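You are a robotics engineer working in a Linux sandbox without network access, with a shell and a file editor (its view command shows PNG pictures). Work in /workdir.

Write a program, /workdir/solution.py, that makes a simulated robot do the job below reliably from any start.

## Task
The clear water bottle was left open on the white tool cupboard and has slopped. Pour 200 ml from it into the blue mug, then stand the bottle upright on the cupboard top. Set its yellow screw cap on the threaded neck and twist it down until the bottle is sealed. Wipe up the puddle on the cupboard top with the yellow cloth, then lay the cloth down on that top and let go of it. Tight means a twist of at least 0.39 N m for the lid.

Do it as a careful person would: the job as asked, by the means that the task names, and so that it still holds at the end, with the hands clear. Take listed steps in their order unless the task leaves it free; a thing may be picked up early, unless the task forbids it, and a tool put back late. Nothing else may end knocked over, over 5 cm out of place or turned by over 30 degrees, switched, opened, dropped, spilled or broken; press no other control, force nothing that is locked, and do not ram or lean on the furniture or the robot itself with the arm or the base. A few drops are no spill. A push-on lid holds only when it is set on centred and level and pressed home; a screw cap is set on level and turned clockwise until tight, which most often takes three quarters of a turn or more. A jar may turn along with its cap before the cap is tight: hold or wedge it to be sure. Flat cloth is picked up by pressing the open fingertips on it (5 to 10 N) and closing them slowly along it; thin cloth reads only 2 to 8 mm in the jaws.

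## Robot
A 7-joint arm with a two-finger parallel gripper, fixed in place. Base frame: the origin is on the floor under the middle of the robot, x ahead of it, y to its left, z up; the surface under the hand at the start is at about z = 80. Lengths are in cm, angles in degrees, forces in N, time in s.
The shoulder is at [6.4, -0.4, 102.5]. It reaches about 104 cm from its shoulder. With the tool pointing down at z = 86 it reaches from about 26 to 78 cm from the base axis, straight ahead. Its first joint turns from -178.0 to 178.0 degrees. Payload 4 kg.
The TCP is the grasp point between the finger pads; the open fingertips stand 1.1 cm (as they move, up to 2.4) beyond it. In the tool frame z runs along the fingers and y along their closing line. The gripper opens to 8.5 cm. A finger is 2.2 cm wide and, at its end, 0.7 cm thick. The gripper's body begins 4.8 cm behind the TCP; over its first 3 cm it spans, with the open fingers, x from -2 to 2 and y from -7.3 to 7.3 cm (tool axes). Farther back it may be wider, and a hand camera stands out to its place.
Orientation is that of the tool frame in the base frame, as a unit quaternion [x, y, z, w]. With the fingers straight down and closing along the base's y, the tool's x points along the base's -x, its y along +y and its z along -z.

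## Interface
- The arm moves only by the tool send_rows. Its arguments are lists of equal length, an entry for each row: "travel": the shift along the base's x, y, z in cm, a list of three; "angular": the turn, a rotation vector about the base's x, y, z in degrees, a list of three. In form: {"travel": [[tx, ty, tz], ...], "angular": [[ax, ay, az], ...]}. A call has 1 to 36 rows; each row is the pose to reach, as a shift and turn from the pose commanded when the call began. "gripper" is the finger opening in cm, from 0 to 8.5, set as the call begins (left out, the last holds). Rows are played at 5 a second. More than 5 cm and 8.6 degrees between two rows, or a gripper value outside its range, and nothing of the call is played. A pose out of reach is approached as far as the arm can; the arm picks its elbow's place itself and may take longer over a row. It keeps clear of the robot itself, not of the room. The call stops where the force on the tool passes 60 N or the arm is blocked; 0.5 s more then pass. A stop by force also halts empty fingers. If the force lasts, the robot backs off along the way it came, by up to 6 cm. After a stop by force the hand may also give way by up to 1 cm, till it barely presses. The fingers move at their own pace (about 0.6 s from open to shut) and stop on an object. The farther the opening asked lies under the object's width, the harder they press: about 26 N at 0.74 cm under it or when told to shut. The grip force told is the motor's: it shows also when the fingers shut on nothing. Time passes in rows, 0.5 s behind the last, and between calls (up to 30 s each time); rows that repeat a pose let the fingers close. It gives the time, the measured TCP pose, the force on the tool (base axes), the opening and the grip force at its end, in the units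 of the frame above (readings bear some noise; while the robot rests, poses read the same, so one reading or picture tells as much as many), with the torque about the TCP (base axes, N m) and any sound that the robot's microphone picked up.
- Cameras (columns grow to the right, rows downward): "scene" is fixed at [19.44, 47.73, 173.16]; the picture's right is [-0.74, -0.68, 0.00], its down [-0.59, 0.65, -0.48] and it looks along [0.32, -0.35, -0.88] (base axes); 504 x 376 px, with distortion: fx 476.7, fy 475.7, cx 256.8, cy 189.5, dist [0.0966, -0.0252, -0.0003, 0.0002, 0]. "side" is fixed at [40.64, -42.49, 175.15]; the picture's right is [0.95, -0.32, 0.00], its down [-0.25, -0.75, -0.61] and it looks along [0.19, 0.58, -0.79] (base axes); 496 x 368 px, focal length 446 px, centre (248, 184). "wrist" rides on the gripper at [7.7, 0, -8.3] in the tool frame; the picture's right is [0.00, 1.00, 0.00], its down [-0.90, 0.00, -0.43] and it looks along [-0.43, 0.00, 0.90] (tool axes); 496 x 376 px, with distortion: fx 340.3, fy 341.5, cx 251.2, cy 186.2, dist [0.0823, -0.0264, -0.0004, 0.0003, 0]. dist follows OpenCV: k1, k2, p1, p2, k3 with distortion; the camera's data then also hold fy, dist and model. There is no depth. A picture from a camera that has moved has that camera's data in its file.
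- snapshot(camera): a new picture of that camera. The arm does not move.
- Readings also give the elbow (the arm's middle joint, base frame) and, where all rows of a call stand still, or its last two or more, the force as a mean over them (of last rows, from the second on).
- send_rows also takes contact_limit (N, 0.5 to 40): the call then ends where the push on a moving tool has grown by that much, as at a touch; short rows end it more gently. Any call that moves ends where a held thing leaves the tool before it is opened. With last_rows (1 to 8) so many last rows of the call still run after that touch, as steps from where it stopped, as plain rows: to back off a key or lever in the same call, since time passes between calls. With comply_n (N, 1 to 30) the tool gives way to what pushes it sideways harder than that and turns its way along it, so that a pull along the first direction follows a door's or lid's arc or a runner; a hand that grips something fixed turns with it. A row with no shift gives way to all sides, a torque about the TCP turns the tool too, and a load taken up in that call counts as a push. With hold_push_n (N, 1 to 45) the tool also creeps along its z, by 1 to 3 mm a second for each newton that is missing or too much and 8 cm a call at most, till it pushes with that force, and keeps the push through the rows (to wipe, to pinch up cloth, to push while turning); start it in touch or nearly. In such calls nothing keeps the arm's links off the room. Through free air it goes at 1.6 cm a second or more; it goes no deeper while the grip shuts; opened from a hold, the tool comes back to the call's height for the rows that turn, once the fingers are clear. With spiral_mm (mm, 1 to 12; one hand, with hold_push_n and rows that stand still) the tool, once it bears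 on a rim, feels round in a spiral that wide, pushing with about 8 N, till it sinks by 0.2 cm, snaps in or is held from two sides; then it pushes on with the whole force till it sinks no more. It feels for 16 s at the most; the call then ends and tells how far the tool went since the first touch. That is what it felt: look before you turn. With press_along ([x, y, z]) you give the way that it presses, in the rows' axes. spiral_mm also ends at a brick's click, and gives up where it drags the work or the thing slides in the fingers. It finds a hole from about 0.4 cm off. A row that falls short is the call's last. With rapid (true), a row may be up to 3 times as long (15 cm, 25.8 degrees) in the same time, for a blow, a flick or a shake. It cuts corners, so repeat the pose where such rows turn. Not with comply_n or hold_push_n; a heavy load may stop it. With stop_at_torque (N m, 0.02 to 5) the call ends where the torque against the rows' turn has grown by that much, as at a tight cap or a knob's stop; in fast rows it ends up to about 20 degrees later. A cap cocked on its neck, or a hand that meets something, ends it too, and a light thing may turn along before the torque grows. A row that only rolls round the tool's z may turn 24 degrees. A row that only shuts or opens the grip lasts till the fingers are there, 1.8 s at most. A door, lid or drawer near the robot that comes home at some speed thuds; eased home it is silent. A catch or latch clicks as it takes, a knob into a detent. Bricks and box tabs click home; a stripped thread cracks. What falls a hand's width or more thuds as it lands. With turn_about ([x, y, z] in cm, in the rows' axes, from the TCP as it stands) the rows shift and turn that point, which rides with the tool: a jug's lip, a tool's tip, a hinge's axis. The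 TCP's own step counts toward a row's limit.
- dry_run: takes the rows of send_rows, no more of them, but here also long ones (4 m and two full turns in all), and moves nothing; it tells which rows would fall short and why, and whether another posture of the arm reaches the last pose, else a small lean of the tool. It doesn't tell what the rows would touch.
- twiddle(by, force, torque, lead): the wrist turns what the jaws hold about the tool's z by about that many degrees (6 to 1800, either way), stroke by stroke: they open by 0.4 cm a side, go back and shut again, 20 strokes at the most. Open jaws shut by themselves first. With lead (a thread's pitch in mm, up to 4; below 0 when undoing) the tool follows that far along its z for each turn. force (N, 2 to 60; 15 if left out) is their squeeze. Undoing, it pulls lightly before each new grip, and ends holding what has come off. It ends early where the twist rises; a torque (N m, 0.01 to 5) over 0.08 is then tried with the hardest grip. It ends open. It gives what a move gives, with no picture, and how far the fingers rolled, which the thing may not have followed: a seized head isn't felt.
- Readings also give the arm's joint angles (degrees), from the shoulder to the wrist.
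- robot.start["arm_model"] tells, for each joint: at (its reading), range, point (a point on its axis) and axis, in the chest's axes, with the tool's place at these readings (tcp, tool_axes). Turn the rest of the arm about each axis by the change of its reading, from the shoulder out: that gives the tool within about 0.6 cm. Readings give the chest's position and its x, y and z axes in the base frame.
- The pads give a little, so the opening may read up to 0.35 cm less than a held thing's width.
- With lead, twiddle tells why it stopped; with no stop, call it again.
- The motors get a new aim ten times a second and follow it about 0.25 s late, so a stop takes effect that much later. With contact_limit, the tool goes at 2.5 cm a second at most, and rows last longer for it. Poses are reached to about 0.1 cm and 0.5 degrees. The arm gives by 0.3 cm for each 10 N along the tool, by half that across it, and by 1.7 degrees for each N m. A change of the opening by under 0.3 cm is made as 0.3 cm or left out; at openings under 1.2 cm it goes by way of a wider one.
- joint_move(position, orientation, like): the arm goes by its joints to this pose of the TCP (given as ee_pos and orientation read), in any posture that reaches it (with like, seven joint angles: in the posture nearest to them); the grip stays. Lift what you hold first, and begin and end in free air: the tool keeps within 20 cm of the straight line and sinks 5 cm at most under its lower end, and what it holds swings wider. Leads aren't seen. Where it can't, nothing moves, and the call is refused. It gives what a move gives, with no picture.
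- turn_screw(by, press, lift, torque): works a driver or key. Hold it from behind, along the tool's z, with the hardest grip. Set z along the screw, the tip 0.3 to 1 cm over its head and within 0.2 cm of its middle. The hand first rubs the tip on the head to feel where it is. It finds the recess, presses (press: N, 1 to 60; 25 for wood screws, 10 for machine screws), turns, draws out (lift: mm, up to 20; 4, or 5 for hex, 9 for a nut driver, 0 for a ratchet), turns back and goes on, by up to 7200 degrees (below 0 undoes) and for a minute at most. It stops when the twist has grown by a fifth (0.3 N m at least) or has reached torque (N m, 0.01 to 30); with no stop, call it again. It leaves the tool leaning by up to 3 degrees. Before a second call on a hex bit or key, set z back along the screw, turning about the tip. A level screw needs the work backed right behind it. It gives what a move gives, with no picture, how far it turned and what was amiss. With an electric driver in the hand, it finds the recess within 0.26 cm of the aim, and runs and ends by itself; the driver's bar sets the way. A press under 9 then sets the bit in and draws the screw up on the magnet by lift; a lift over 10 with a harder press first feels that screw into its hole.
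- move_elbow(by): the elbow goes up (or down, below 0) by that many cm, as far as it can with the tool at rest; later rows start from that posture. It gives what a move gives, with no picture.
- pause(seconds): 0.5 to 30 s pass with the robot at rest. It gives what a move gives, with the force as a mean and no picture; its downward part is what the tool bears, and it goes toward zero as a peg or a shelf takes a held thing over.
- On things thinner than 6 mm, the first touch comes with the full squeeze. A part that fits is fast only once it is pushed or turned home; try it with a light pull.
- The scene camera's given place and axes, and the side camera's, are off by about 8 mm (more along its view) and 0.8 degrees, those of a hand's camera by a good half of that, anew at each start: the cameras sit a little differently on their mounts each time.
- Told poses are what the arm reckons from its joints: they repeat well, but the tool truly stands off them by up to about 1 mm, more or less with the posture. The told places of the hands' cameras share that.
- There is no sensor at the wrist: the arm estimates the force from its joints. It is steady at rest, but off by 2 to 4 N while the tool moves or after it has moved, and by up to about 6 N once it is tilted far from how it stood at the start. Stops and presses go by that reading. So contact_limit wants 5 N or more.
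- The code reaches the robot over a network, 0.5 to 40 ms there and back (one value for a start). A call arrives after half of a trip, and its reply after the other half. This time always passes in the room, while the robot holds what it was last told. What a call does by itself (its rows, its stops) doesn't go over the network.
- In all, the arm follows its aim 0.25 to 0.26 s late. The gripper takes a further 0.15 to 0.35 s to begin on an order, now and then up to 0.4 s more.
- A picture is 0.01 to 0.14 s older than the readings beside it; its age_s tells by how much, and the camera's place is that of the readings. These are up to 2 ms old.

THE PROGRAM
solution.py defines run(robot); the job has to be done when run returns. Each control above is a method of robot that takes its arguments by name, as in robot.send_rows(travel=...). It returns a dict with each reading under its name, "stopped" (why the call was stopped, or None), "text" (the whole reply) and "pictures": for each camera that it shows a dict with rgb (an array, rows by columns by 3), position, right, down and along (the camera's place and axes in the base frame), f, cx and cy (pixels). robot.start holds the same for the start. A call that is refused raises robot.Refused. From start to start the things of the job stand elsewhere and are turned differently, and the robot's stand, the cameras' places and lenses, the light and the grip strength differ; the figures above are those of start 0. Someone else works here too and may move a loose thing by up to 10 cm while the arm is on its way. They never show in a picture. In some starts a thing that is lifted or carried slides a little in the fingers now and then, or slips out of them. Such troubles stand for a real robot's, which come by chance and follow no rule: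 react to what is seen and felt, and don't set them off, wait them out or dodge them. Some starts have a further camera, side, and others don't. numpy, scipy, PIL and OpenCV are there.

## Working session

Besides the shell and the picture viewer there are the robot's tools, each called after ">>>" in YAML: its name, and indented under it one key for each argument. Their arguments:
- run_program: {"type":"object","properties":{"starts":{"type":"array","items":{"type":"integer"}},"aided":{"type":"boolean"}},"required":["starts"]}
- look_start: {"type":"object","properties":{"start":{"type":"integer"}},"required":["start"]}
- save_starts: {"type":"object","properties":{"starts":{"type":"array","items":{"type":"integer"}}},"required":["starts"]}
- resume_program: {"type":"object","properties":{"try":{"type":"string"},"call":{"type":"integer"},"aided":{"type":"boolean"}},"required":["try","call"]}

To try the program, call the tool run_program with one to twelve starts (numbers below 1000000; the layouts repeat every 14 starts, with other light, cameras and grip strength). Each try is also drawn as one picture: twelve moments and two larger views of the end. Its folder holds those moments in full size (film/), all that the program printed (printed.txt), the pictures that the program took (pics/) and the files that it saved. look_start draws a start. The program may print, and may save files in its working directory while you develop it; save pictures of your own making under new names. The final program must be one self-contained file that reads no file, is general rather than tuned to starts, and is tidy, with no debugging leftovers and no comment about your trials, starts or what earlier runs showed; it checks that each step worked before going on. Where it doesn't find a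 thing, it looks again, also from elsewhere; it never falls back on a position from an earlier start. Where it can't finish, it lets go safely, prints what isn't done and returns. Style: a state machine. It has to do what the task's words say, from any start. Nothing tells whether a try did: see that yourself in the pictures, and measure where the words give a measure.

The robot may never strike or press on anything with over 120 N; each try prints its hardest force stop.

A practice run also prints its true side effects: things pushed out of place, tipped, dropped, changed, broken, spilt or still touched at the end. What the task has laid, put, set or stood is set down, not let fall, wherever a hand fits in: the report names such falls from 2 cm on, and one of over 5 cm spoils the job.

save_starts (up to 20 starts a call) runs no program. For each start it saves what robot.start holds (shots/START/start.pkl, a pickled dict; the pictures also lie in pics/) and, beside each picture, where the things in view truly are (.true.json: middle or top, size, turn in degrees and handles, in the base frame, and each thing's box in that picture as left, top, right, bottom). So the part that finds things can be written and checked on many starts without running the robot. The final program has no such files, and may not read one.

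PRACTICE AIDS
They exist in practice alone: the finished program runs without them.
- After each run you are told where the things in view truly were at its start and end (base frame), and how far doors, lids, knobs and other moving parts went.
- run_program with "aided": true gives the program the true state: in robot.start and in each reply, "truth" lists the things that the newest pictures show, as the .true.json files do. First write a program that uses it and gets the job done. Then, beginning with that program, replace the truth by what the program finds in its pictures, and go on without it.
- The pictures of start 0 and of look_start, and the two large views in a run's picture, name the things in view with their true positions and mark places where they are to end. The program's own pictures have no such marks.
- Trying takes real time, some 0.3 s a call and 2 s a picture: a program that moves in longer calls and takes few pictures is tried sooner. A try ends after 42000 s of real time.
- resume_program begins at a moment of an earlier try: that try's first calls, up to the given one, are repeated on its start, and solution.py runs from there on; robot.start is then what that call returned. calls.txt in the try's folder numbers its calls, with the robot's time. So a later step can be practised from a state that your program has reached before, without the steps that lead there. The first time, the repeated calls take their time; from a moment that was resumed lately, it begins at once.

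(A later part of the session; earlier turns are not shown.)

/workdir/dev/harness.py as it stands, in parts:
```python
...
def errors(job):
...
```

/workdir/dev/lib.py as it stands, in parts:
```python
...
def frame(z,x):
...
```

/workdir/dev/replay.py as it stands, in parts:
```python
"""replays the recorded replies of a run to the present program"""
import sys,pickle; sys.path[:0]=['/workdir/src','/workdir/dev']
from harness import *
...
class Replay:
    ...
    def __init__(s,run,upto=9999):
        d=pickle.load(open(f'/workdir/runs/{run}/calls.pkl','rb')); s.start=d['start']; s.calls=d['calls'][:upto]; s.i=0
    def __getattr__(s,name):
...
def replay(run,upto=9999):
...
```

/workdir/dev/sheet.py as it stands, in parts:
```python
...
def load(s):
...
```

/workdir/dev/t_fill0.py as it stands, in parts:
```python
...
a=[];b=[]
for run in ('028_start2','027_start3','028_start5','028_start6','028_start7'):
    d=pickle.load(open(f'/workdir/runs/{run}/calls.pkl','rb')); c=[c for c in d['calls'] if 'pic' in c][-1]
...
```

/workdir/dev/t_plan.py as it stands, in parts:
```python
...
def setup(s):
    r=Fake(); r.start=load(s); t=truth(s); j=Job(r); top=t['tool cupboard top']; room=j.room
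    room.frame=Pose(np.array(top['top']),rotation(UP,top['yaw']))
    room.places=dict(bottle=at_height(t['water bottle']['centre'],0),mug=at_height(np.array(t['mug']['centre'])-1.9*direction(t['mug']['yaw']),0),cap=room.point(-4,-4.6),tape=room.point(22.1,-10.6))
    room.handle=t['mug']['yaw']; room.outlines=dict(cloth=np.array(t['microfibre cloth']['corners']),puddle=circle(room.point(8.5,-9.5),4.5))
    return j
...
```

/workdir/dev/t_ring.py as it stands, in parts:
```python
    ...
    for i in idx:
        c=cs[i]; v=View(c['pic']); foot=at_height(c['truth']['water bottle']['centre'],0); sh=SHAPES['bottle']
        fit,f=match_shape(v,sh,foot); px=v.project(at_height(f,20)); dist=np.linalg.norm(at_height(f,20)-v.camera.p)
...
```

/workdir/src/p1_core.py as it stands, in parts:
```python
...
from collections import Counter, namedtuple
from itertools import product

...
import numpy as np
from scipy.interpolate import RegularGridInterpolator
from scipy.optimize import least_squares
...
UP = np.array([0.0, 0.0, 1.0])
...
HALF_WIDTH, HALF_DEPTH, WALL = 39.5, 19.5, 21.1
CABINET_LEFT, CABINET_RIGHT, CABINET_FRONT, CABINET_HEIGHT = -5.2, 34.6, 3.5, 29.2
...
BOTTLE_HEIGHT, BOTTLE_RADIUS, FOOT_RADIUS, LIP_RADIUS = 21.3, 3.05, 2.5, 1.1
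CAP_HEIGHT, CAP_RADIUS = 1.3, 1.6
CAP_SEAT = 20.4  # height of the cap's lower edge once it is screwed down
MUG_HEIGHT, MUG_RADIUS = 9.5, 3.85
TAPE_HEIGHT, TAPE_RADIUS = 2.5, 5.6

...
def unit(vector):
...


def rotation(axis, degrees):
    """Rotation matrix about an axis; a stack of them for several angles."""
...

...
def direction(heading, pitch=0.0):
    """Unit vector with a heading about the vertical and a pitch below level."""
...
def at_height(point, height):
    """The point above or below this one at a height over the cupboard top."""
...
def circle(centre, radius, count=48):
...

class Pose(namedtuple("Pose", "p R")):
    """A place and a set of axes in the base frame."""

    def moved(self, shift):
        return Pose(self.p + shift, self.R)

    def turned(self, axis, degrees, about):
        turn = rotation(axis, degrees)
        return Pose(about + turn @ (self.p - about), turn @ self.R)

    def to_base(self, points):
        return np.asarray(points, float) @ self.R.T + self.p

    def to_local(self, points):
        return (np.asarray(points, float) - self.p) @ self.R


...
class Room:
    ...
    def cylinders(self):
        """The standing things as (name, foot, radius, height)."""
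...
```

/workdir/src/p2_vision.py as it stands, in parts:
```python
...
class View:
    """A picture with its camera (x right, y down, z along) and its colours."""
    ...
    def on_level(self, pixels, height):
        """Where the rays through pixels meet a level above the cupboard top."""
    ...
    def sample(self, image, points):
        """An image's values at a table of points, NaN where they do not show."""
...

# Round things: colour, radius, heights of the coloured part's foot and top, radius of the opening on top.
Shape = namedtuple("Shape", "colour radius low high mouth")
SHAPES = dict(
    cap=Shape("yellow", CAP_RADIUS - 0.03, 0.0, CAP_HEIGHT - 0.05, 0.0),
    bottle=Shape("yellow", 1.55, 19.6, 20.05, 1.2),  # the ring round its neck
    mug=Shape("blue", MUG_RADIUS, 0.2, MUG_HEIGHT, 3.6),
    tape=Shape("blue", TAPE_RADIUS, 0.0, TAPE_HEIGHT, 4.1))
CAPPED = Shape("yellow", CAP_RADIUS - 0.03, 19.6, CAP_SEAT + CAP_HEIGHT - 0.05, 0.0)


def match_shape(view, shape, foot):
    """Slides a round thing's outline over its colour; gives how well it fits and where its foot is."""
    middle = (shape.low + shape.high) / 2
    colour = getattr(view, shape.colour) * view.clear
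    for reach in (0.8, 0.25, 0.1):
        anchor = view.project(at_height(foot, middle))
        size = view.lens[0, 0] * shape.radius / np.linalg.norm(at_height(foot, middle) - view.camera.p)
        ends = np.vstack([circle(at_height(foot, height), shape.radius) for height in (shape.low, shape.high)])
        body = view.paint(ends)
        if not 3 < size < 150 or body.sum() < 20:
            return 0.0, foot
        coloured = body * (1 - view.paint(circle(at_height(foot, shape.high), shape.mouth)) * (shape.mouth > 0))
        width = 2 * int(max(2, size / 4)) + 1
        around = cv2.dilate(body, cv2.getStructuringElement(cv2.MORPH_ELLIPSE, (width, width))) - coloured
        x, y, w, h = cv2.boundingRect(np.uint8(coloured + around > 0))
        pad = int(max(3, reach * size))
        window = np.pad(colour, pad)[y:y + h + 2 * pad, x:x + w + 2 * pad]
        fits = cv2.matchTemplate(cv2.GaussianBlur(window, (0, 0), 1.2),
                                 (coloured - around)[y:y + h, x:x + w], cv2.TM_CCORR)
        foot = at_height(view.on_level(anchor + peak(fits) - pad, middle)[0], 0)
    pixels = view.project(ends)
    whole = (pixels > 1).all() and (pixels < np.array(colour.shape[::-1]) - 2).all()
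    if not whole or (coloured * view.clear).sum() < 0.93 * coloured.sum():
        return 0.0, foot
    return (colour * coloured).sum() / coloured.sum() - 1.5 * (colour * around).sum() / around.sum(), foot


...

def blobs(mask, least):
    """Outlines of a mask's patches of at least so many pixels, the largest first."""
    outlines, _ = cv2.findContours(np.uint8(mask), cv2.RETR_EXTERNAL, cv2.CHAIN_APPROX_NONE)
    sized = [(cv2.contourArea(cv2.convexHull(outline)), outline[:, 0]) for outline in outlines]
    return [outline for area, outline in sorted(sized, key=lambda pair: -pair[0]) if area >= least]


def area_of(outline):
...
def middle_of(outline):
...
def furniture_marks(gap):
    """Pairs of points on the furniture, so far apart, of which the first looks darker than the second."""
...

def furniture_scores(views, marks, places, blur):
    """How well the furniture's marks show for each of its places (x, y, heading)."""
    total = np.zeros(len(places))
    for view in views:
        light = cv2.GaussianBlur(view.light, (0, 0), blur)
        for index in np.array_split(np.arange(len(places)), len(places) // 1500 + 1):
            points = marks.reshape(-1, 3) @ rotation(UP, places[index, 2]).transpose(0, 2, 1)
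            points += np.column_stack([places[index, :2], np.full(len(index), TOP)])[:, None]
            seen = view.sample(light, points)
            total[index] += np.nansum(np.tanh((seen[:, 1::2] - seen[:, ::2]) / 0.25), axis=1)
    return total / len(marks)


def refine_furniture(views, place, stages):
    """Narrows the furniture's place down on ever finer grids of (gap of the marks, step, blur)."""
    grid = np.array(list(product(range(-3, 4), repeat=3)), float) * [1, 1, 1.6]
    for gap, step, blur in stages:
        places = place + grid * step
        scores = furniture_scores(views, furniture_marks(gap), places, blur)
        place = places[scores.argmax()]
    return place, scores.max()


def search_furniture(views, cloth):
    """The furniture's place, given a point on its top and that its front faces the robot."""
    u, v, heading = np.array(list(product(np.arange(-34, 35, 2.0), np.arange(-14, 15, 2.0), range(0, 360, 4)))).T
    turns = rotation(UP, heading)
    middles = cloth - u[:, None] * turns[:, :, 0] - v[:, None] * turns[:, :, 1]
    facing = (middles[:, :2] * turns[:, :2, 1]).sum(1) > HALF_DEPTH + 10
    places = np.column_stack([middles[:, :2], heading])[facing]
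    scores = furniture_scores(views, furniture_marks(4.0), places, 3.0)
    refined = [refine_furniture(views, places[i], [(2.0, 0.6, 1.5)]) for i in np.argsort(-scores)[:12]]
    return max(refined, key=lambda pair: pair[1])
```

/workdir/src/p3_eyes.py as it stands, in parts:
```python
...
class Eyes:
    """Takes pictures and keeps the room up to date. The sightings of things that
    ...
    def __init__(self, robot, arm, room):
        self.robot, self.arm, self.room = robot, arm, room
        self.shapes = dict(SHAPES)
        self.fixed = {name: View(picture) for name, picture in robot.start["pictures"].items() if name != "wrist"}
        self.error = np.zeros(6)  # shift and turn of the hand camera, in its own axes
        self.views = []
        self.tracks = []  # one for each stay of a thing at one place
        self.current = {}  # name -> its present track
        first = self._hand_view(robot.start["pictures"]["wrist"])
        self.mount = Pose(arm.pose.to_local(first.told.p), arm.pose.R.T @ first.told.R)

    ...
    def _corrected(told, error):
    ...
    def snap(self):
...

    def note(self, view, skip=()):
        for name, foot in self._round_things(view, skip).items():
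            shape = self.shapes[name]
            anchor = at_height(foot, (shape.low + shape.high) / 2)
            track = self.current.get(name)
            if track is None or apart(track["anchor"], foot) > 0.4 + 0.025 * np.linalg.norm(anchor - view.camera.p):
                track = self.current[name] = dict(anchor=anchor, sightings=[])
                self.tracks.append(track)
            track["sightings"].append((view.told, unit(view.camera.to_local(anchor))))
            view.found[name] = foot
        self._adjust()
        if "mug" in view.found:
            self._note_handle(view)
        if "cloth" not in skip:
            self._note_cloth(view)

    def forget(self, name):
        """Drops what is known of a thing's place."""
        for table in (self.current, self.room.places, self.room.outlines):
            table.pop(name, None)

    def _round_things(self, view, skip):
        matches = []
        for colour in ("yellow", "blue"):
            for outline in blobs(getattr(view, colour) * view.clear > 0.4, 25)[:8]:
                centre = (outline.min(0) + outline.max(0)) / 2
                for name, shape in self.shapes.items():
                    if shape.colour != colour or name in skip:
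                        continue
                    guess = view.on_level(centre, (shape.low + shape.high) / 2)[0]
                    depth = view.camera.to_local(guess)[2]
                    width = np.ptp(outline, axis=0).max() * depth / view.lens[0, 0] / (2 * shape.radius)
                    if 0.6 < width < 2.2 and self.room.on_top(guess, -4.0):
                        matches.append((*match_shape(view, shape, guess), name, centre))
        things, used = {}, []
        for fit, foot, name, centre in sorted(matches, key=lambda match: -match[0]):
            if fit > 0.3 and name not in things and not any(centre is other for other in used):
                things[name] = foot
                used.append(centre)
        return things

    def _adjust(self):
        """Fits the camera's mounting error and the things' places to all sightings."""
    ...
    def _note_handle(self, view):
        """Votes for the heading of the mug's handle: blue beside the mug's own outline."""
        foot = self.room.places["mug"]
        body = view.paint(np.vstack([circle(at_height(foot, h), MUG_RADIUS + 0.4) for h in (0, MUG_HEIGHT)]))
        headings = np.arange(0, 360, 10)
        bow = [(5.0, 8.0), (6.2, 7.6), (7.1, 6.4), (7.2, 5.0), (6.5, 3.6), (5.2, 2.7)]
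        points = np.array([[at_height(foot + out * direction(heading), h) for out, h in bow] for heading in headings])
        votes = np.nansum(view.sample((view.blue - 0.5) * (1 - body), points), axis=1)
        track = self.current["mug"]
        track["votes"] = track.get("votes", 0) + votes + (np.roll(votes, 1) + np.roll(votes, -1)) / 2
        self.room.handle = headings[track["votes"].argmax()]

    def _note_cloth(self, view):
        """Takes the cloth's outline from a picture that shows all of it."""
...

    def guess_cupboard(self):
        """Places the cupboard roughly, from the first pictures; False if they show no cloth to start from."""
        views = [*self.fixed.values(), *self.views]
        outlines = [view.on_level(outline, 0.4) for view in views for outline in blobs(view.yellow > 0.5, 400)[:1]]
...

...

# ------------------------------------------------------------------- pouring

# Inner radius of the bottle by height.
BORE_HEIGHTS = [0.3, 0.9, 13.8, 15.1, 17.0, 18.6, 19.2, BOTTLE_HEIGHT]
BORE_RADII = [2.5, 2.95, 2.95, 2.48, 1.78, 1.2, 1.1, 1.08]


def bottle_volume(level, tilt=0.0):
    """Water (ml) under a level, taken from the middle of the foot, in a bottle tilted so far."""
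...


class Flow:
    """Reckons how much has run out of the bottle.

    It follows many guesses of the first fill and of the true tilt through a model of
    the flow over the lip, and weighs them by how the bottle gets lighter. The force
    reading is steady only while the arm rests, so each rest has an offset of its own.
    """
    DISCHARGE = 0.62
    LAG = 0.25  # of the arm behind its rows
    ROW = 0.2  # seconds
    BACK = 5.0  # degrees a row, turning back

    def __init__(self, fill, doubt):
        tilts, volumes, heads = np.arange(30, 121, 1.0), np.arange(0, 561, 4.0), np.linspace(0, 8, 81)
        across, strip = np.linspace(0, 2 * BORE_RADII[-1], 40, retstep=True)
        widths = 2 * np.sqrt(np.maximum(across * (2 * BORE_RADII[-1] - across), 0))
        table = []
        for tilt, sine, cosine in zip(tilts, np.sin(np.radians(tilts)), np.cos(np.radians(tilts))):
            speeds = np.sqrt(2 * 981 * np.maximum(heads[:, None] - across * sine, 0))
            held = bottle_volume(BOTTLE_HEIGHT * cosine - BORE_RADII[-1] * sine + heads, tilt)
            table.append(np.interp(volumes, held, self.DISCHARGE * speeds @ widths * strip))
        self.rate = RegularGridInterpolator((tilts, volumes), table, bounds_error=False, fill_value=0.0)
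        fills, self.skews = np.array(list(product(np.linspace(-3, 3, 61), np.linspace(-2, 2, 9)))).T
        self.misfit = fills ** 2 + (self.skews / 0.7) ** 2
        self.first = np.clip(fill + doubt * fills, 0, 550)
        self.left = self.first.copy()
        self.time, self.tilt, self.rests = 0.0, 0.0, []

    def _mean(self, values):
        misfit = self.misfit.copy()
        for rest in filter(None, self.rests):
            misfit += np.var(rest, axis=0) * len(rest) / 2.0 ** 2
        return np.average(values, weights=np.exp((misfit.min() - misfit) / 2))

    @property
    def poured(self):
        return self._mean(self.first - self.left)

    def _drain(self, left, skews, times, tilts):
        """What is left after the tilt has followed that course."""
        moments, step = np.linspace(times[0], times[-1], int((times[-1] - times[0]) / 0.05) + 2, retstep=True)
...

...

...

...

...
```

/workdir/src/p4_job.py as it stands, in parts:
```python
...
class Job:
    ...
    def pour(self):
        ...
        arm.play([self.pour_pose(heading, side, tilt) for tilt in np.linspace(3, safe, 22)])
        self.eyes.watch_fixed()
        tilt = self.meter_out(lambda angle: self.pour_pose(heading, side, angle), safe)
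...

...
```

```bash
cd /workdir; cat >> src/p2_vision.py <<'E'


def refine(scores, guess, steps):
    """The best of ever finer grids round a guess, and its score."""
    grid = np.array(list(product(range(-4, 5), repeat=len(guess))), float)
    for step in steps:
        guesses = guess + grid * step
        found = scores(guesses)
        guess = guesses[found.argmax()]
    return guess, found.max()


def water_edge(view, middles, radii, mouth=None):
    """How clearly the edge of a water surface shows, for each middle and radius that it may have."""
    ring = circle(np.zeros(3), 1.0, 60)
    inner, outer = (middles[:, None] + (radii[:, None, None] + beyond) * ring for beyond in (-0.15, 0.15))
    tint = cv2.GaussianBlur(view.tint, (0, 0), 1.2)
    steps = np.tanh((view.sample(tint, inner) - view.sample(tint, outer)) / 0.08)
    if mouth is not None:
        steps *= view.sample(mouth, outer)
    return np.nansum(steps, axis=1) / len(ring)
E
cat > dev/t_fill.py <<'E'
import sys,glob; sys.path[:0]=['/workdir/dev']
from replay import *
a=[]
for run in ('028_start2','027_start3','028_start5','028_start6','028_start7'):
    d=pickle.load(open(f'/workdir/runs/{run}/calls.pkl','rb')); c=[c for c in d['calls'] if 'pic' in c][-1]
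    job,_=replay(run,c['n']) if run[:3]=='028' else (None,None)
    v=View(c['pic']); tool=Pose(np.array(c['ee'][0]),Rotation.from_quat(c['ee'][1]).as_matrix())
    if job: v.camera=Eyes._corrected(v.told,job.eyes.error)
    true=at_height(c['truth']['water bottle']['centre'],0); foot=at_height(tool.p,0); ahead=unit(tool.R[:,2]*[1,1,0])
    o=run+' true along %.2f across %.2f'%((true-foot)@ahead,(true-foot)@tool.R[:,1])
    for dr in (0,-0.1):
        def sc(g): return water_edge(v,foot+g[:,:1]*UP+g[:,1:2]*ahead+g[:,2:]*tool.R[:,1],np.interp(g[:,0],BORE_HEIGHTS,BORE_RADII)+dr)
        g,s=max((refine(sc,np.array([h,0,0]),[np.array([.15,.25,.05]),np.array([.04,.06,.03])]) for h in range(4,17)),key=lambda p:p[1])
        o+=' | %s %.2f %.0f ml'%(g,s,bottle_volume(g[0]))
    print(o, job and job.eyes.error)
E
python3 dev/t_fill.py 2>&1 | grep -v Stopped; python3 - <<'E'
import sys; sys.path[:0]=['/workdir/dev']
from replay import *; import json
a=[]
for f,(x,y) in (('036',(255,175)),('038',(215,105))):
    d=json.load(open(f'runs/006_start0/pics/{f}_wrist.json')); d['rgb']=cv2.imread(f'runs/006_start0/pics/{f}_wrist.png')[...,::-1]; v=View(d)
    t=cv2.cvtColor(np.uint8(np.clip(cv2.GaussianBlur(v.tint,(0,0),1)*1000+100,0,255)),cv2.COLOR_GRAY2RGB)
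    a+=[cv2.resize(np.ascontiguousarray(im[y-60:y+60,x-60:x+60]),None,fx=3,fy=3,interpolation=cv2.INTER_CUBIC) for im in (d['rgb'],t)]
cv2.imwrite('view/a.png',np.hstack(a)[...,::-1])
E
```

```text
Traceback (most recent call last):
  File "/workdir/dev/t_fill.py", line 6, in <module>
    job,_=replay(run,c['n']) if run[:3]=='028' else (None,None)
          ~~~~~~^^^^^^^^^^^^
  File "/workdir/dev/replay.py", line 20, in replay
    try: job.run(); return job,None
         ~~~~~~~^^
  File "/workdir/src/p4_job.py", line 57, in run
    state = state()
  File "/workdir/dev/harness.py", line 47, in g
    try: return fn()
                ~~^^
  File "/workdir/src/p4_job.py", line 178, in take_bottle
    self.flow = Flow(*self.eyes.fill_of_bottle(view, self.room.places["bottle"]))
                      ^^^^^^^^^^^^^^^^^^^^^^^^
AttributeError: 'Eyes' object has no attribute 'fill_of_bottle'
```

```bash
cd /workdir; sed -i 's/^a=\[\]$/Eyes.fill_of_bottle=lambda s,v,f:(340,35)/' dev/t_fill.py; python3 dev/t_fill.py 2>&1 | grep -v Stopped
```

```text
028_start2 true along -0.02 across -0.04 | [11.81  0.31  0.1 ] 0.72 313 ml | [12.11  0.12  0.08] 0.72 321 ml [-0.06 -0.48  0.44 -0.38  0.33 -0.03]
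027_start3 true along 0.16 across -0.03 | [12.77  0.56  0.18] 0.70 340 ml | [13.    0.31  0.17] 0.72 346 ml None
028_start5 true along -0.03 across 0.04 | [11.89 -0.31 -0.07] 0.82 316 ml | [12.11 -0.5  -0.08] 0.83 321 ml [ 0.02  0.07  0.25 -0.02  0.03  0.08]
028_start6 true along 0.29 across -0.02 | [13.32  0.37 -0.08] 0.69 355 ml | [13.47  0.12 -0.1 ] 0.70 359 ml [-0.02  0.62  0.93 -0.35 -0.07 -0.22]
028_start7 true along -0.18 across 0.01 | [13.32 -0.31  0.12] 0.74 355 ml | [13.45 -0.5   0.12] 0.75 358 ml [ 0.18  0.02 -0.39  0.37  0.19 -0.12]
```

View /workdir/view/a.png

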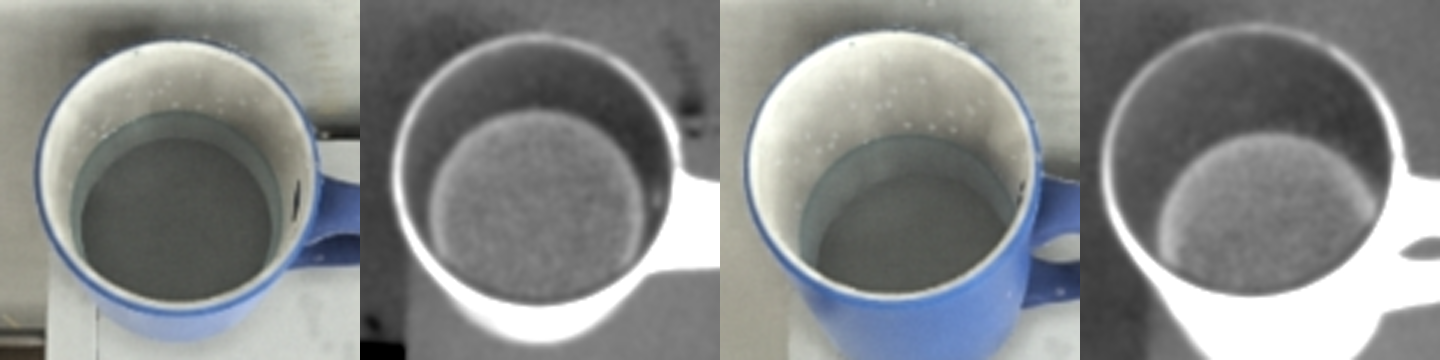

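```bash
cd /workdir; python3 - <<'E'
s=open('src/p2_vision.py').read()
a=s.index('# Round things:'); b=s.index('def match_shape')
s=s[:a]+'''# Round things: colour, radius, heights of the coloured part's foot and top, radius of the
# opening on top, and the least fit at which the thing counts as seen.
Shape = namedtuple("Shape", "colour radius low high mouth least")
SHAPES = dict(
    cap=Shape("yellow", CAP_RADIUS - 0.03, 0.0, CAP_HEIGHT - 0.05, 0.0, 0.45),
    bottle=Shape("yellow", 1.55, 19.6, 20.05, 1.3, 0.15),  # the ring round its neck
    mug=Shape("blue", MUG_RADIUS, 0.2, MUG_HEIGHT, 3.6, 0.3),
    tape=Shape("blue", TAPE_RADIUS, 0.0, TAPE_HEIGHT, 4.1, 0.3))
CAPPED = Shape("yellow", CAP_RADIUS - 0.03, 19.6, CAP_SEAT + CAP_HEIGHT - 0.05, 0.0, 0.45)


'''+s[b:]
s=s.replace('''        ends = np.vstack([circle(at_height(foot, height), shape.radius) for height in (shape.low, shape.high)])
''','''        ends = cylinder(foot, shape.radius, shape.high, shape.low)
''')
a=s.index('def refine_furniture'); b=s.index('def search_furniture')
s=s[:a]+'''def refine_furniture(views, place, stages):
    """Narrows the furniture's place down in stages of (gap of the marks, step, blur); gives it with its score."""
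    for gap, step, blur in stages:
        scores = partial(furniture_scores, views, furniture_marks(gap), blur)
        place, score = refine(scores, place, [step * np.array([1, 1, 1.6])], 3)
    return place, score


'''+s[b:]
s=s.replace("def furniture_scores(views, marks, places, blur):","def furniture_scores(views, marks, blur, places):")
s=s.replace("furniture_scores(views, furniture_marks(4.0), places, 3.0)","furniture_scores(views, furniture_marks(4.0), 3.0, places)")
a=s.index('def refine(scores'); b=s.index('def water_edge')
s=s[:a]+s[b:]
s=s.replace('''def blobs(mask''','''def refine(scores, guess, steps, reach=4):
    """The best of ever finer grids round a guess, and its score."""
    grid = np.array(list(product(range(-reach, reach + 1), repeat=len(guess))), float)
    for step in steps:
        guesses = guess + grid * step
        found = scores(guesses)
        guess = guesses[found.argmax()]
    return guess, found.max()


def blobs(mask''')
s+='''

def wet_patches(view, room, cell=0.25):
    """Outlines of the patches on the top that are darker and bluer than the paint round them."""
    u, v = np.meshgrid(np.arange(1.5 - HALF_WIDTH, HALF_WIDTH - 1.5, cell),
                       np.arange(0.7 - HALF_DEPTH, HALF_DEPTH - 2, cell))
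    points = room.frame.to_base(np.stack([u, v, 0 * u], -1))
    cabinet = list(product((CABINET_LEFT - 1, CABINET_RIGHT + 1), (CABINET_FRONT - 2, WALL), (0, CABINET_HEIGHT)))
    hidden = view.paint(room.frame.to_base(cabinet)) + cv2.dilate(view.yellow + view.blue, np.ones((7, 7)))
    for _, foot, radius, height in room.cylinders():
        hidden += view.paint(cylinder(foot, radius + 0.6, height))
    bare = view.sample(hidden, points) < 0.1
    if bare.sum() * cell ** 2 < 100:
        return []
    wet = bare
    for image, least in ((-view.light, 0.04), (view.tint, 0.02)):
        values = view.sample(cv2.GaussianBlur(image, (0, 0), 1.5), points)
        values = np.where(bare, values - np.median(values[bare]), 0) / least
        paint = cv2.medianBlur(np.uint8(np.clip(128 + 10 * values, 0, 255)), int(9 / cell) * 2 + 1)
        wet = wet & (values - (paint - 128.0) / 10 > 1)
    wet = cv2.morphologyEx(np.uint8(wet), cv2.MORPH_OPEN, np.ones((4, 4)))
    return [points[outline[:, 1], outline[:, 0]] for outline in blobs(wet, 1.5 / cell ** 2)]
'''
open('src/p2_vision.py','w').write(s)
s=open('src/p1_core.py').read()
s=s.replace("from itertools import product","from functools import partial\nfrom itertools import product")
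s=s.replace('''class Pose(namedtuple''','''def cylinder(foot, radius, high, low=0.0):
    """Points on both rims of an upright cylinder."""
    return np.vstack([circle(at_height(foot, height), radius) for height in (low, high)])


class Pose(namedtuple''')
open('src/p1_core.py','w').write(s)
E
cat > dev/t_pud.py <<'E'
import sys,glob; sys.path[:0]=['/workdir/dev']
from replay import *
Eyes.fill_of_bottle=lambda s,v,f:(340,35)
tiles=[]
for s in (0,1,2,4,5,6,7,8):
    run=f'028_start{s}'; d=pickle.load(open(f'/workdir/runs/{run}/calls.pkl','rb'))
    cs=[c for c in d['calls'] if 'pic' in c]
    job,_=replay(run,cs[2]['n']); r=job.room; t=cs[2]['truth']['tool cupboard top']
    o='%d cup %s %.2f | %s |'%(s,r.frame.to_local(t['top'])[:2],r.ahead-90-t['yaw'],errors(job))
    for v in job.eyes.views:
        o+=' [%s]'%', '.join('%s %.0f'%(np.round(r.frame.to_local(middle_of(w))[:2],1),area_of(w)) for w in wet_patches(v,r))
    print(o,[list(v.found) for v in job.eyes.views])
E
sed -i 's/if fit > 0.3 and name not in things/if fit > self.shapes[name].least and name not in things/' src/p3_eyes.py; python3 dev/t_pud.py 2>&1 | grep -v Stopped
```

```text
0 cup [0.12 0.24] 0.33 | cap 0.20 mug 0.09 bottle 0.25 tape 0.43 | [] [] [[  7.1 -10.8] 42] [[ 6.2 -9.2] 12] [['cap', 'cloth'], ['cap', 'mug', 'bottle'], ['tape', 'cap'], ['cap', 'bottle']]
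1 cup [-0.2   0.62] -0.12 | cap 0.20 mug 0.20 bottle 0.19 tape 0.29 | [] [] [[  7.  -10.8] 44] [[ 6.4 -8.6] 6] [['cap'], ['cap', 'mug', 'bottle'], ['tape', 'cap'], ['cap', 'mug', 'bottle']]
2 cup [-0.37  0.67] -0.18 | cap 0.02 mug 0.41 bottle 0.47 tape 0.29 | [[  7.  -10.6] 41] [[ 9.  -8.6] 4] [[  7.1 -10.8] 45] [[ 6.2 -8.7] 9] [['cap'], ['cap', 'mug', 'bottle', 'cloth'], ['tape', 'cap'], ['cap', 'mug']]
4 cup [-0.25  0.59] -0.12 | cap 0.23 mug 0.04 bottle 0.22 tape 0.24 | [[  7.1 -10.7] 36] [[  4.2 -10.9] 6] [[  7.1 -10.8] 43] [[  7.1 -10.5] 39] [['cap', 'mug', 'bottle'], ['cap', 'mug', 'bottle'], ['tape', 'cap'], ['cap', 'mug', 'bottle']]
5 cup [-0.29  0.43] 0.39 | cap 0.02 mug 0.16 bottle 0.04 tape 0.20 | [] [] [[  6.9 -10.8] 43] [[ 5.9 -9.2] 11] [[], ['cap', 'mug', 'bottle'], ['tape', 'cap'], ['cap', 'bottle']]
6 cup [-0.31  0.52] 0.17 | cap 0.04 mug 0.42 bottle 0.05 tape 0.11 | [[  6.9 -10.8] 44] [] [[  7.  -10.8] 43] [[ 6.4 -8.8] 6] [['tape', 'cap'], ['cap', 'mug', 'bottle'], ['tape', 'cap'], ['cap', 'mug', 'bottle']]
7 cup [-0.79  0.35] 0.49 | cap 0.15 mug 0.29 bottle 0.36 tape 0.39 | [] [[  6.7 -11. ] 43] [[  6.8 -11. ] 44] [[ 7.4 -8.4] 2] [[], ['cap', 'mug', 'bottle'], ['tape', 'cap'], ['cap', 'mug', 'bottle']]
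8 cup [-0.09  0.42] -0.03 | cap 0.05 mug 0.31 bottle 0.10 tape 0.04 | [] [] [[  7.2 -10.8] 43] [[ 6.5 -9.5] 18] [['cloth'], ['cap', 'mug', 'bottle', 'cloth'], ['tape', 'cap'], ['cap', 'mug']]
```

```bash
cd /workdir; python3 - <<'E'
s=open('src/p3_eyes.py').read()
# --- eyes
s=s.replace('''        self.fixed = {name: View(picture) for name, picture in robot.start["pictures"].items() if name != "wrist"}
''','''        self.fixed = {name: View(picture) for name, picture in robot.start["pictures"].items() if name != "wrist"}
''')
a=s.index('    def note(self'); b=s.index('    def forget')
s=s[:a]+'''    def note(self, view, skip=()):
        """Enters what a picture shows; a thing that is off its old line of sight has been moved."""
        for name, foot in self._round_things(view, skip).items():
            shape, track = self.shapes[name], self.current.get(name)
            anchor = at_height(foot, (shape.low + shape.high) / 2)
            ray = anchor - view.camera.p
            if not track or np.linalg.norm(np.cross(track["anchor"] - anchor, unit(ray))) > 0.4 + np.linalg.norm(ray) / 50:
                track = self.current[name] = dict(anchor=anchor, sightings=[])
                self.tracks.append(track)
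            track["sightings"].append((view.told, unit(ray @ view.camera.R)))
            view.found[name] = foot
        self._adjust()
        if "mug" in view.found:
            self._note_handle(view)
        self._note_cloth(view)
        self._note_puddle(view)

'''+s[b:]
s=s.replace("body = view.paint(np.vstack([circle(at_height(foot, h), MUG_RADIUS + 0.4) for h in (0, MUG_HEIGHT)]))","body = view.paint(cylinder(foot, MUG_RADIUS + 0.4, MUG_HEIGHT))")
a=s.index('    def guess_cupboard'); b=s.index('# ------------------------------------------------------------------- pouring')
s=s[:a]+'''    def _note_puddle(self, view):
        """Keeps the largest wet patch seen, as a picture may show only a part of it."""
        patches = wet_patches(view, self.room)
        if patches:
            self.room.outlines["puddle"] = max(patches[0], self.room.outlines.get("puddle", patches[0]), key=area_of)
            view.found["puddle"] = middle_of(patches[0])

    def guess_cupboard(self):
        """Places the cupboard roughly, starting from the cloth on it; False if no picture shows the cloth."""
        views = [*self.fixed.values(), *self.views]
        outlines = [view.on_level(outline, 0.4) for view in views for outline in blobs(view.yellow > 0.5, 400)[:1]]
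        outlines = [outline for outline in outlines if 100 < area_of(outline) < 900]
        if not outlines:
            return False
        self.room.outlines["cloth"] = max(outlines, key=area_of)
        self.room.frame = frame_at(search_furniture(views, middle_of(self.room.outlines["cloth"])))
        return True

    def fit_cupboard(self):
        """Places the cupboard closely, from the hand camera's pictures; gives how well it fits."""
        self.room.frame, fit = self._cupboard_in(self.views)
        return fit

    def _cupboard_in(self, views):
        stages = [(4.0, 1.0, 4.0), (2.0, 0.5, 2.5), (0.9, 0.3, 1.5), (0.7, 0.12, 1.0), (0.7, 0.04, 1.0)]
        place, fit = refine_furniture(views, np.array([*self.room.frame.p[:2], self.room.ahead - 90]), stages)
        return frame_at(place), fit

    def align_fixed(self):
        """Shifts the fixed cameras so that they see the cupboard where the hand camera does."""
        for view in self.fixed.values():
            seen, true = self._cupboard_in([view])[0], self.room.frame
            view.camera = Pose(true.to_base(seen.to_local(view.camera.p)), true.R @ seen.R.T @ view.camera.R)

    def renew_fixed(self):
        """Takes new pictures with the fixed cameras."""
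        for name, old in self.fixed.items():
            self.fixed[name] = View(self.robot.snapshot(camera=name)["pictures"][name])
            self.fixed[name].camera = old.camera
        return self.fixed.values()

    def stray_blue(self, view):
        """How much of the mug's blue shows beside the place where it should stand, as a share of the mug."""
        mug = self.room.places["mug"]
        allowed = sum(view.paint(cylinder(foot, radius + 1.3, height + 0.5))
                      for name, foot, radius, height in self.room.cylinders() if name in ("mug", "tape"))
        stray = (view.blue > 0.5) * view.paint(cylinder(mug, 14.0, MUG_HEIGHT)) * (allowed == 0)
        return stray.sum() / max(view.paint(cylinder(mug, MUG_RADIUS, MUG_HEIGHT)).sum(), 1)

    def water_in_hand(self):
        """The middle of the water's surface in the bottle that is held, or None if it does not show."""
        view, tool = self.snap(), self.arm.pose
        axes = np.array([UP, np.cross(tool.R[:, 1], UP), tool.R[:, 1]])

        def scores(offsets):
            bore = np.interp(GRASP_HEIGHT + offsets[:, 0], BORE_HEIGHTS, BORE_RADII)
            return water_edge(view, tool.p + offsets @ axes, bore - 0.05)

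        steps = np.array([[0.15, 0.3, 0.06], [0.04, 0.07, 0.03]])
        offset, score = max((refine(scores, np.array([up, 0, 0]), steps) for up in range(-5, 8)), key=itemgetter(1))
        return tool.p + offset @ axes if score > 0.4 else None

    @staticmethod
    def water_in_mug(view):
        """What the mug holds, in ml, by the water's edge on its far wall."""
        foot, levels = view.found["mug"], np.arange(MUG_FLOOR, MUG_HEIGHT - 0.7, 0.02)
        mouth = view.paint(circle(at_height(foot, MUG_HEIGHT), MUG_BORE - 0.1))
        scores = water_edge(view, foot + np.outer(levels, UP), np.full(len(levels), MUG_BORE - 0.15), mouth)
        weights = np.maximum(scores - 0.7 * scores.max(), 0)
        if scores.max() < 0.08:
            return 0.0
        return np.pi * MUG_BORE ** 2 * (np.average(levels, weights=weights) - MUG_FLOOR)

    def yellow_patch(self, points):
        """Takes a picture and gives the yellow that shows within a body's outline."""
        view = self.snap()
        return view.yellow * view.paint(points)


'''+s[b:]
# --- flow
a=s.index('class Flow')
s=s[:a]+'''class Flow:
    """Reckons how much has run out of the bottle.

    It follows many guesses of the first fill and of the true tilt through a model of
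    the flow over the lip, and weighs them by how the bottle gets lighter. The force
    reading is steady only while the arm rests, so each rest has an offset of its own.
    """
    DISCHARGE = 0.62
    LAG = 0.25  # seconds, of the arm behind its rows
    ROW = 0.2  # seconds
    ON, BACK = 4.0, 5.0  # degrees a row

    def __init__(self, fill, doubt):
        volumes, heads = np.arange(561.0), np.linspace(0, 8, 161)
        across, strip = np.linspace(0, 2 * BORE_RADII[-1], 40, retstep=True)
        widths = 2 * np.sqrt(np.maximum(across * (2 * BORE_RADII[-1] - across), 0))
        self.table = np.zeros((121, len(volumes)))  # ml a second, by tilt and content
        for tilt in range(30, 121):
            sine, cosine = np.sin(np.radians(tilt)), np.cos(np.radians(tilt))
            speeds = np.sqrt(2 * 981 * np.maximum(heads[:, None] - across * sine, 0))
            held = bottle_volume(BOTTLE_HEIGHT * cosine - BORE_RADII[-1] * sine + heads, tilt)
            self.table[tilt] = np.interp(volumes, held, self.DISCHARGE * speeds @ widths * strip)
        fills, self.skews = np.array(list(product(np.linspace(-3, 3, 41), np.linspace(-2, 2, 17)))).T
        self.misfit = fills ** 2 + (self.skews / 0.7) ** 2
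        self.first = np.clip(fill + doubt * fills, 0, 550)
        self.left = self.first.copy()
        self.time, self.tilt, self.rests = 0.0, 0.0, []

    def _mean(self, values):
        misfit = self.misfit + sum(np.var(rest, axis=0) * len(rest) / 2.0 ** 2 for rest in self.rests if rest)
        return np.average(values, weights=np.exp((misfit.min() - misfit) / 2))

    @property
    def poured(self):
        return self._mean(self.first - self.left)

    def _drain(self, left, seconds, tilt_at):
        """What is left after that time, with the tilt given for each moment of it."""
        count = int(seconds / 0.04) + 1
        for moment in (np.arange(count) + 0.5) * seconds / count:
            cells = np.broadcast_arrays(tilt_at(moment), left)
            left = left - seconds / count * map_coordinates(self.table, cells, order=1, mode="nearest")
        return left

    def turned(self, rows, tilt, time):
        """Notes a call that turned the bottle to this tilt over its last rows, and ended then."""
        end = time - self.time - 0.5 + self.LAG
        self.left = self._drain(self.left, time - self.time, lambda moment: self.skews + np.interp(
            moment, [end - rows * self.ROW, end], [self.tilt, tilt]))
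        self.time, self.tilt = time, tilt
        self.rests.append([])

    def weighed(self, upward_force, time):
        """Notes the mean force over a short rest that ended then."""
        middle = self._drain(self.left, time - 0.25 - self.time, lambda _: self.tilt + self.skews)
        self.rests[-1].append(upward_force / 0.00981 + middle)
        self.left, self.time = self._drain(middle, 0.25, lambda _: self.tilt + self.skews), time

    def outcomes(self, further, waits):
        """Totals poured if the bottle is turned on by these angles, kept there so long and turned back."""
        further, waits = np.broadcast_arrays(np.atleast_1d(further), waits)
        turning = np.ceil(further / self.ON) * self.ROW
        start, back = self.tilt + self._mean(self.skews), self.LAG + turning + waits

        def tilt_at(moment):
            return (start + further * np.clip((moment - self.LAG) / np.maximum(turning, 1e-6), 0, 1)
                    - np.maximum(moment - back, 0) * self.BACK / self.ROW)

        return self._mean(self.first) - self._drain(self._mean(self.left), back.max() + 1.0, tilt_at)

    def safe_tilt(self):
        """A tilt at which no water reaches the lip yet."""
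        return min(np.flatnonzero(self.table[:, int(self.left.max())])[0] - 6.0, 78.0)
'''
open('src/p3_eyes.py','w').write(s)

s=open('src/p2_vision.py').read()
s=s.replace("    return max(refined, key=lambda pair: pair[1])","    return max(refined, key=itemgetter(1))[0]")
s=s.replace('''def furniture_scores(''','''def frame_at(place):
    """The cupboard's frame for a place given as (x, y, heading)."""
    return Pose(at_height(place, 0), rotation(UP, place[2]))


def furniture_scores(''')
open('src/p2_vision.py','w').write(s)

s=open('src/p1_core.py').read()
s=s.replace("from itertools import product\n","from itertools import product\nfrom operator import itemgetter\n")
s=s.replace("from scipy.interpolate import RegularGridInterpolator","from scipy.ndimage import map_coordinates")
s=s.replace('''MUG_HEIGHT, MUG_RADIUS = 9.5, 3.85
''','''MUG_HEIGHT, MUG_RADIUS, MUG_BORE, MUG_FLOOR = 9.5, 3.85, 3.45, 0.5
''')
s=s.replace('''CAP_HEIGHT, CAP_RADIUS = 1.3, 1.6
''','''BORE_HEIGHTS = [0.3, 0.9, 13.8, 15.1, 17.0, 18.6, 19.2, BOTTLE_HEIGHT]
BORE_RADII = [2.5, 2.95, 2.95, 2.48, 1.78, 1.2, 1.1, 1.08]  # of the bottle's inside at those heights
GRASP_HEIGHT = 9.5  # of the TCP on the bottle
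CAP_HEIGHT, CAP_RADIUS = 1.3, 1.6
''')
open('src/p1_core.py','w').write(s)
s=open('src/p3_eyes.py').read()
a=s.index('# Inner radius of the bottle'); b=s.index('def bottle_volume')
s=s[:a]+s[b:]
open('src/p3_eyes.py','w').write(s)
E
cat > dev/t_fix.py <<'E'
import sys,time; sys.path[:0]=['/workdir/dev','/workdir/src']
from t_plan import *
np.set_printoptions(precision=1)
for s in range(20):
    j=setup(s); e=j.eyes; t0=time.time(); o=str(s); mug=j.room.places['mug'].copy()
    e.align_fixed()
    for n,v in e.fixed.items():
        fit,f=match_shape(v,SHAPES['mug'],mug); o+=' | %s err %s stray %.3f moved'%(n,(f-mug)@j.room.frame.R[:,:2],e.stray_blue(v))
        r=[]
        for a in range(0,360,45):
            j.room.places['mug']=mug+3*direction(a); r.append(e.stray_blue(v))
        j.room.places['mug']=mug; o+=' %.2f..%.2f'%(min(r),max(r))
    print(o,'%.1fs'%(time.time()-t0))
E
python3 dev/t_fix.py
```

```text
0 | scene err [-0.6  1.1] stray 0.000 moved 0.00..0.05 | side err [0.3 0.5] stray 0.000 moved 0.00..0.05 0.1s
1 | scene err [-0.3  0.8] stray 0.000 moved 0.00..0.05 | side err [0.5 0.9] stray 0.000 moved 0.00..0.11 0.1s
2 | scene err [0.8 0.2] stray 0.000 moved 0.00..0.04 | side err [0.6 0.3] stray 0.000 moved 0.00..0.08 0.1s
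3 | scene err [-1.1  0.4] stray 0.000 moved 0.00..0.16 | side err [-0.3  0.7] stray 0.000 moved 0.00..0.11 0.1s
4 | scene err [-1.7  1.2] stray 0.000 moved 0.00..0.03 | side err [-1.9  0.7] stray 0.000 moved 0.00..0.17 0.1s
5 | scene err [-1.6 -0.4] stray 0.000 moved 0.00..0.20 | side err [0.5 0.4] stray 0.000 moved 0.00..0.02 0.1s
6 | scene err [-0.5  0.9] stray 0.000 moved 0.00..0.14 | side err [-0.9  1.8] stray 0.000 moved 0.00..0.12 0.1s
7 | scene err [-1.2  0.7] stray 0.000 moved 0.00..0.03 | side err [1.1 0.8] stray 0.000 moved 0.00..0.13 0.1s
8 | scene err [0.3 0.3] stray 0.000 moved 0.00..0.11 | side err [-0.5  1.2] stray 0.000 moved 0.00..0.03 0.1s
9 | scene err [0.4 0.1] stray 0.000 moved 0.00..0.03 | side err [-0.7  1.2] stray 0.000 moved 0.00..0.04 0.1s
10 | scene err [-0.6  0.5] stray 0.000 moved 0.00..0.08 | side err [0.7 0.7] stray 0.000 moved 0.00..0.05 0.1s
11 | scene err [ 0.6 -0.1] stray 0.000 moved 0.00..0.05 | side err [-0.3  1.8] stray 0.000 moved 0.00..0.17 0.1s
12 | scene err [2.4 5.4] stray 0.003 moved 0.00..0.14 | side err [-0.   0.8] stray 0.000 moved 0.00..0.08 0.1s
13 | scene err [-2.  2.] stray 0.000 moved 0.00..0.07 | side err [-0.3  1.8] stray 0.000 moved 0.00..0.12 0.1s
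14 | scene err [-0.6  1.7] stray 0.000 moved 0.00..0.07 | side err [-0.4  0.7] stray 0.000 moved 0.00..0.07 0.1s
15 | scene err [-0.   1.8] stray 0.000 moved 0.00..0.01 | side err [-0.4  0.8] stray 0.000 moved 0.00..0.06 0.1s
16 | scene err [-1.2  0.4] stray 0.000 moved 0.00..0.19 | side err [-1.6  0.4] stray 0.000 moved 0.00..0.17 0.1s
17 | scene err [-0.5  0.2] stray 0.000 moved 0.00..0.11 | side err [0.1 0.7] stray 0.000 moved 0.00..0.12 0.1s
18 | scene err [-1.1  0.6] stray 0.000 moved 0.00..0.06 | side err [0.2 0.7] stray 0.000 moved 0.00..0.08 0.1s
19 | scene err [-1.9  2.2] stray 0.000 moved 0.00..0.03 | side err [-1.5  1.9] stray 0.000 moved 0.00..0.01 0.1s
```

```bash
cd /workdir; python3 - <<'E'
s=open('src/p3_eyes.py').read()
a=s.index('    def fit_cupboard'); b=s.index('    def water_in_hand')
s=s[:a]+'''    def fit_cupboard(self):
        """Places the cupboard closely, from the hand camera's pictures; gives how well it fits."""
        stages = [(4.0, 1.0, 4.0), (2.0, 0.5, 2.5), (0.9, 0.3, 1.5), (0.7, 0.12, 1.0), (0.7, 0.04, 1.0)]
        place, fit = refine_furniture(self.views, np.array([*self.room.frame.p[:2], self.room.ahead - 90]), stages)
        self.room.frame = frame_at(place)
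        return fit

    def renew_fixed(self):
        """Takes new pictures with the fixed cameras."""
        self.fixed = {name: View(self.robot.snapshot(camera=name)["pictures"][name]) for name in self.fixed}

    def learn_blue(self):
        """Notes where the fixed cameras' pictures show blue while the mug's place is known."""
        for name, view in self.fixed.items():
            self.known_blue[name] |= cv2.dilate(view.blue, np.ones((5, 5))) > 0.25

    def mug_has_moved(self):
        """Whether a fixed camera now shows blue near the mug where there was none before."""
        self.renew_fixed()
        mug, shares = self.room.places["mug"], []
        for name, view in self.fixed.items():
            new = (view.blue > 0.6) * ~self.known_blue[name] * view.paint(cylinder(mug, 15.0, MUG_HEIGHT))
            shares.append(new.sum() / max(view.paint(cylinder(mug, MUG_RADIUS, MUG_HEIGHT)).sum(), 100))
        return max(shares, default=0.0) > 0.04

'''+s[b:]
s=s.replace('''        self.error = np.zeros(6)''','''        self.known_blue = dict.fromkeys(self.fixed, False)
        self.learn_blue()
        self.error = np.zeros(6)''')
open('src/p3_eyes.py','w').write(s)
E
cat > dev/t_marks.py <<'E'
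import sys; sys.path[:0]=['/workdir/dev']
from replay import *
M=furniture_marks(0.7); mid=M.mean(1)
groups=dict(back=(mid[:,1]>15),line=(mid[:,1]<-19),sides=(abs(mid[:,0])>39),drawers=(abs(mid[:,1]-CABINET_FRONT)<.1)&(abs(mid[:,0])<39))
for s in (0,1,2,4,5,6,7,8):
    run=f'028_start{s}'; d=pickle.load(open(f'/workdir/runs/{run}/calls.pkl','rb')); cs=[c for c in d['calls'] if 'pic' in c]; t=cs[2]['truth']['tool cupboard top']
    job,_=replay(run,cs[2]['n']); F=Pose(np.array(t['top']),rotation(UP,t['yaw'])); o=str(s)
    for n,g in groups.items():
        def sc(x): return furniture_scores(job.eyes.views,M[g],1.0,np.c_[F.to_base(np.c_[x,0*x[:,0]])[:,:2],np.full(len(x),t['yaw'])])
        x,f=refine(sc,np.zeros(2),[.3,.07]); o+=' | %s %s %.2f'%(n,x,f)
    print(o)
E
sed -i 's/self.eyes.watch_fixed()/pass/' src/p4_job.py; python3 dev/t_marks.py | grep -v Stopped
```

```text
0 | back [-0.09  0.3 ] 1.88 | line [-1.41 -0.37] 1.14 | sides [-0.53  0.92] 1.28 | drawers [ 0.   -0.14] 0.68
1 | back [0.39 0.53] 1.47 | line [ 0.32 -0.74] 1.12 | sides [-0.53  1.06] 0.95 | drawers [ 0.44 -0.46] 0.61
2 | back [1.2  0.76] 1.86 | line [ 0.6  -0.74] 1.20 | sides [-0.6  -1.48] 0.76 | drawers [ 0.67 -0.3 ] 0.56
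4 | back [-0.14  0.53] 2.49 | line [-0.51 -0.67] 1.15 | sides [-0.37 -1.04] 0.90 | drawers [ 0.44 -0.46] 0.55
5 | back [1.48 0.44] 1.91 | line [-1.34 -0.6 ] 1.04 | sides [-0.53 -1.48] 0.93 | drawers [ 0.44 -0.16] 0.58
6 | back [0.23 0.53] 1.68 | line [ 0.37 -0.6 ] 1.18 | sides [-0.16 -1.11] 0.47 | drawers [ 0.53 -0.23] 0.80
7 | back [0.14 0.3 ] 1.68 | line [-0.97 -0.6 ] 1.01 | sides [-0.37  0.14] 1.12 | drawers [ 0.81 -0.23] 0.75
8 | back [-0.16  0.6 ] 1.34 | line [-0.67 -0.46] 1.27 | sides [-0.53 -0.46] 1.01 | drawers [ 0.44 -0.23] 0.59
```

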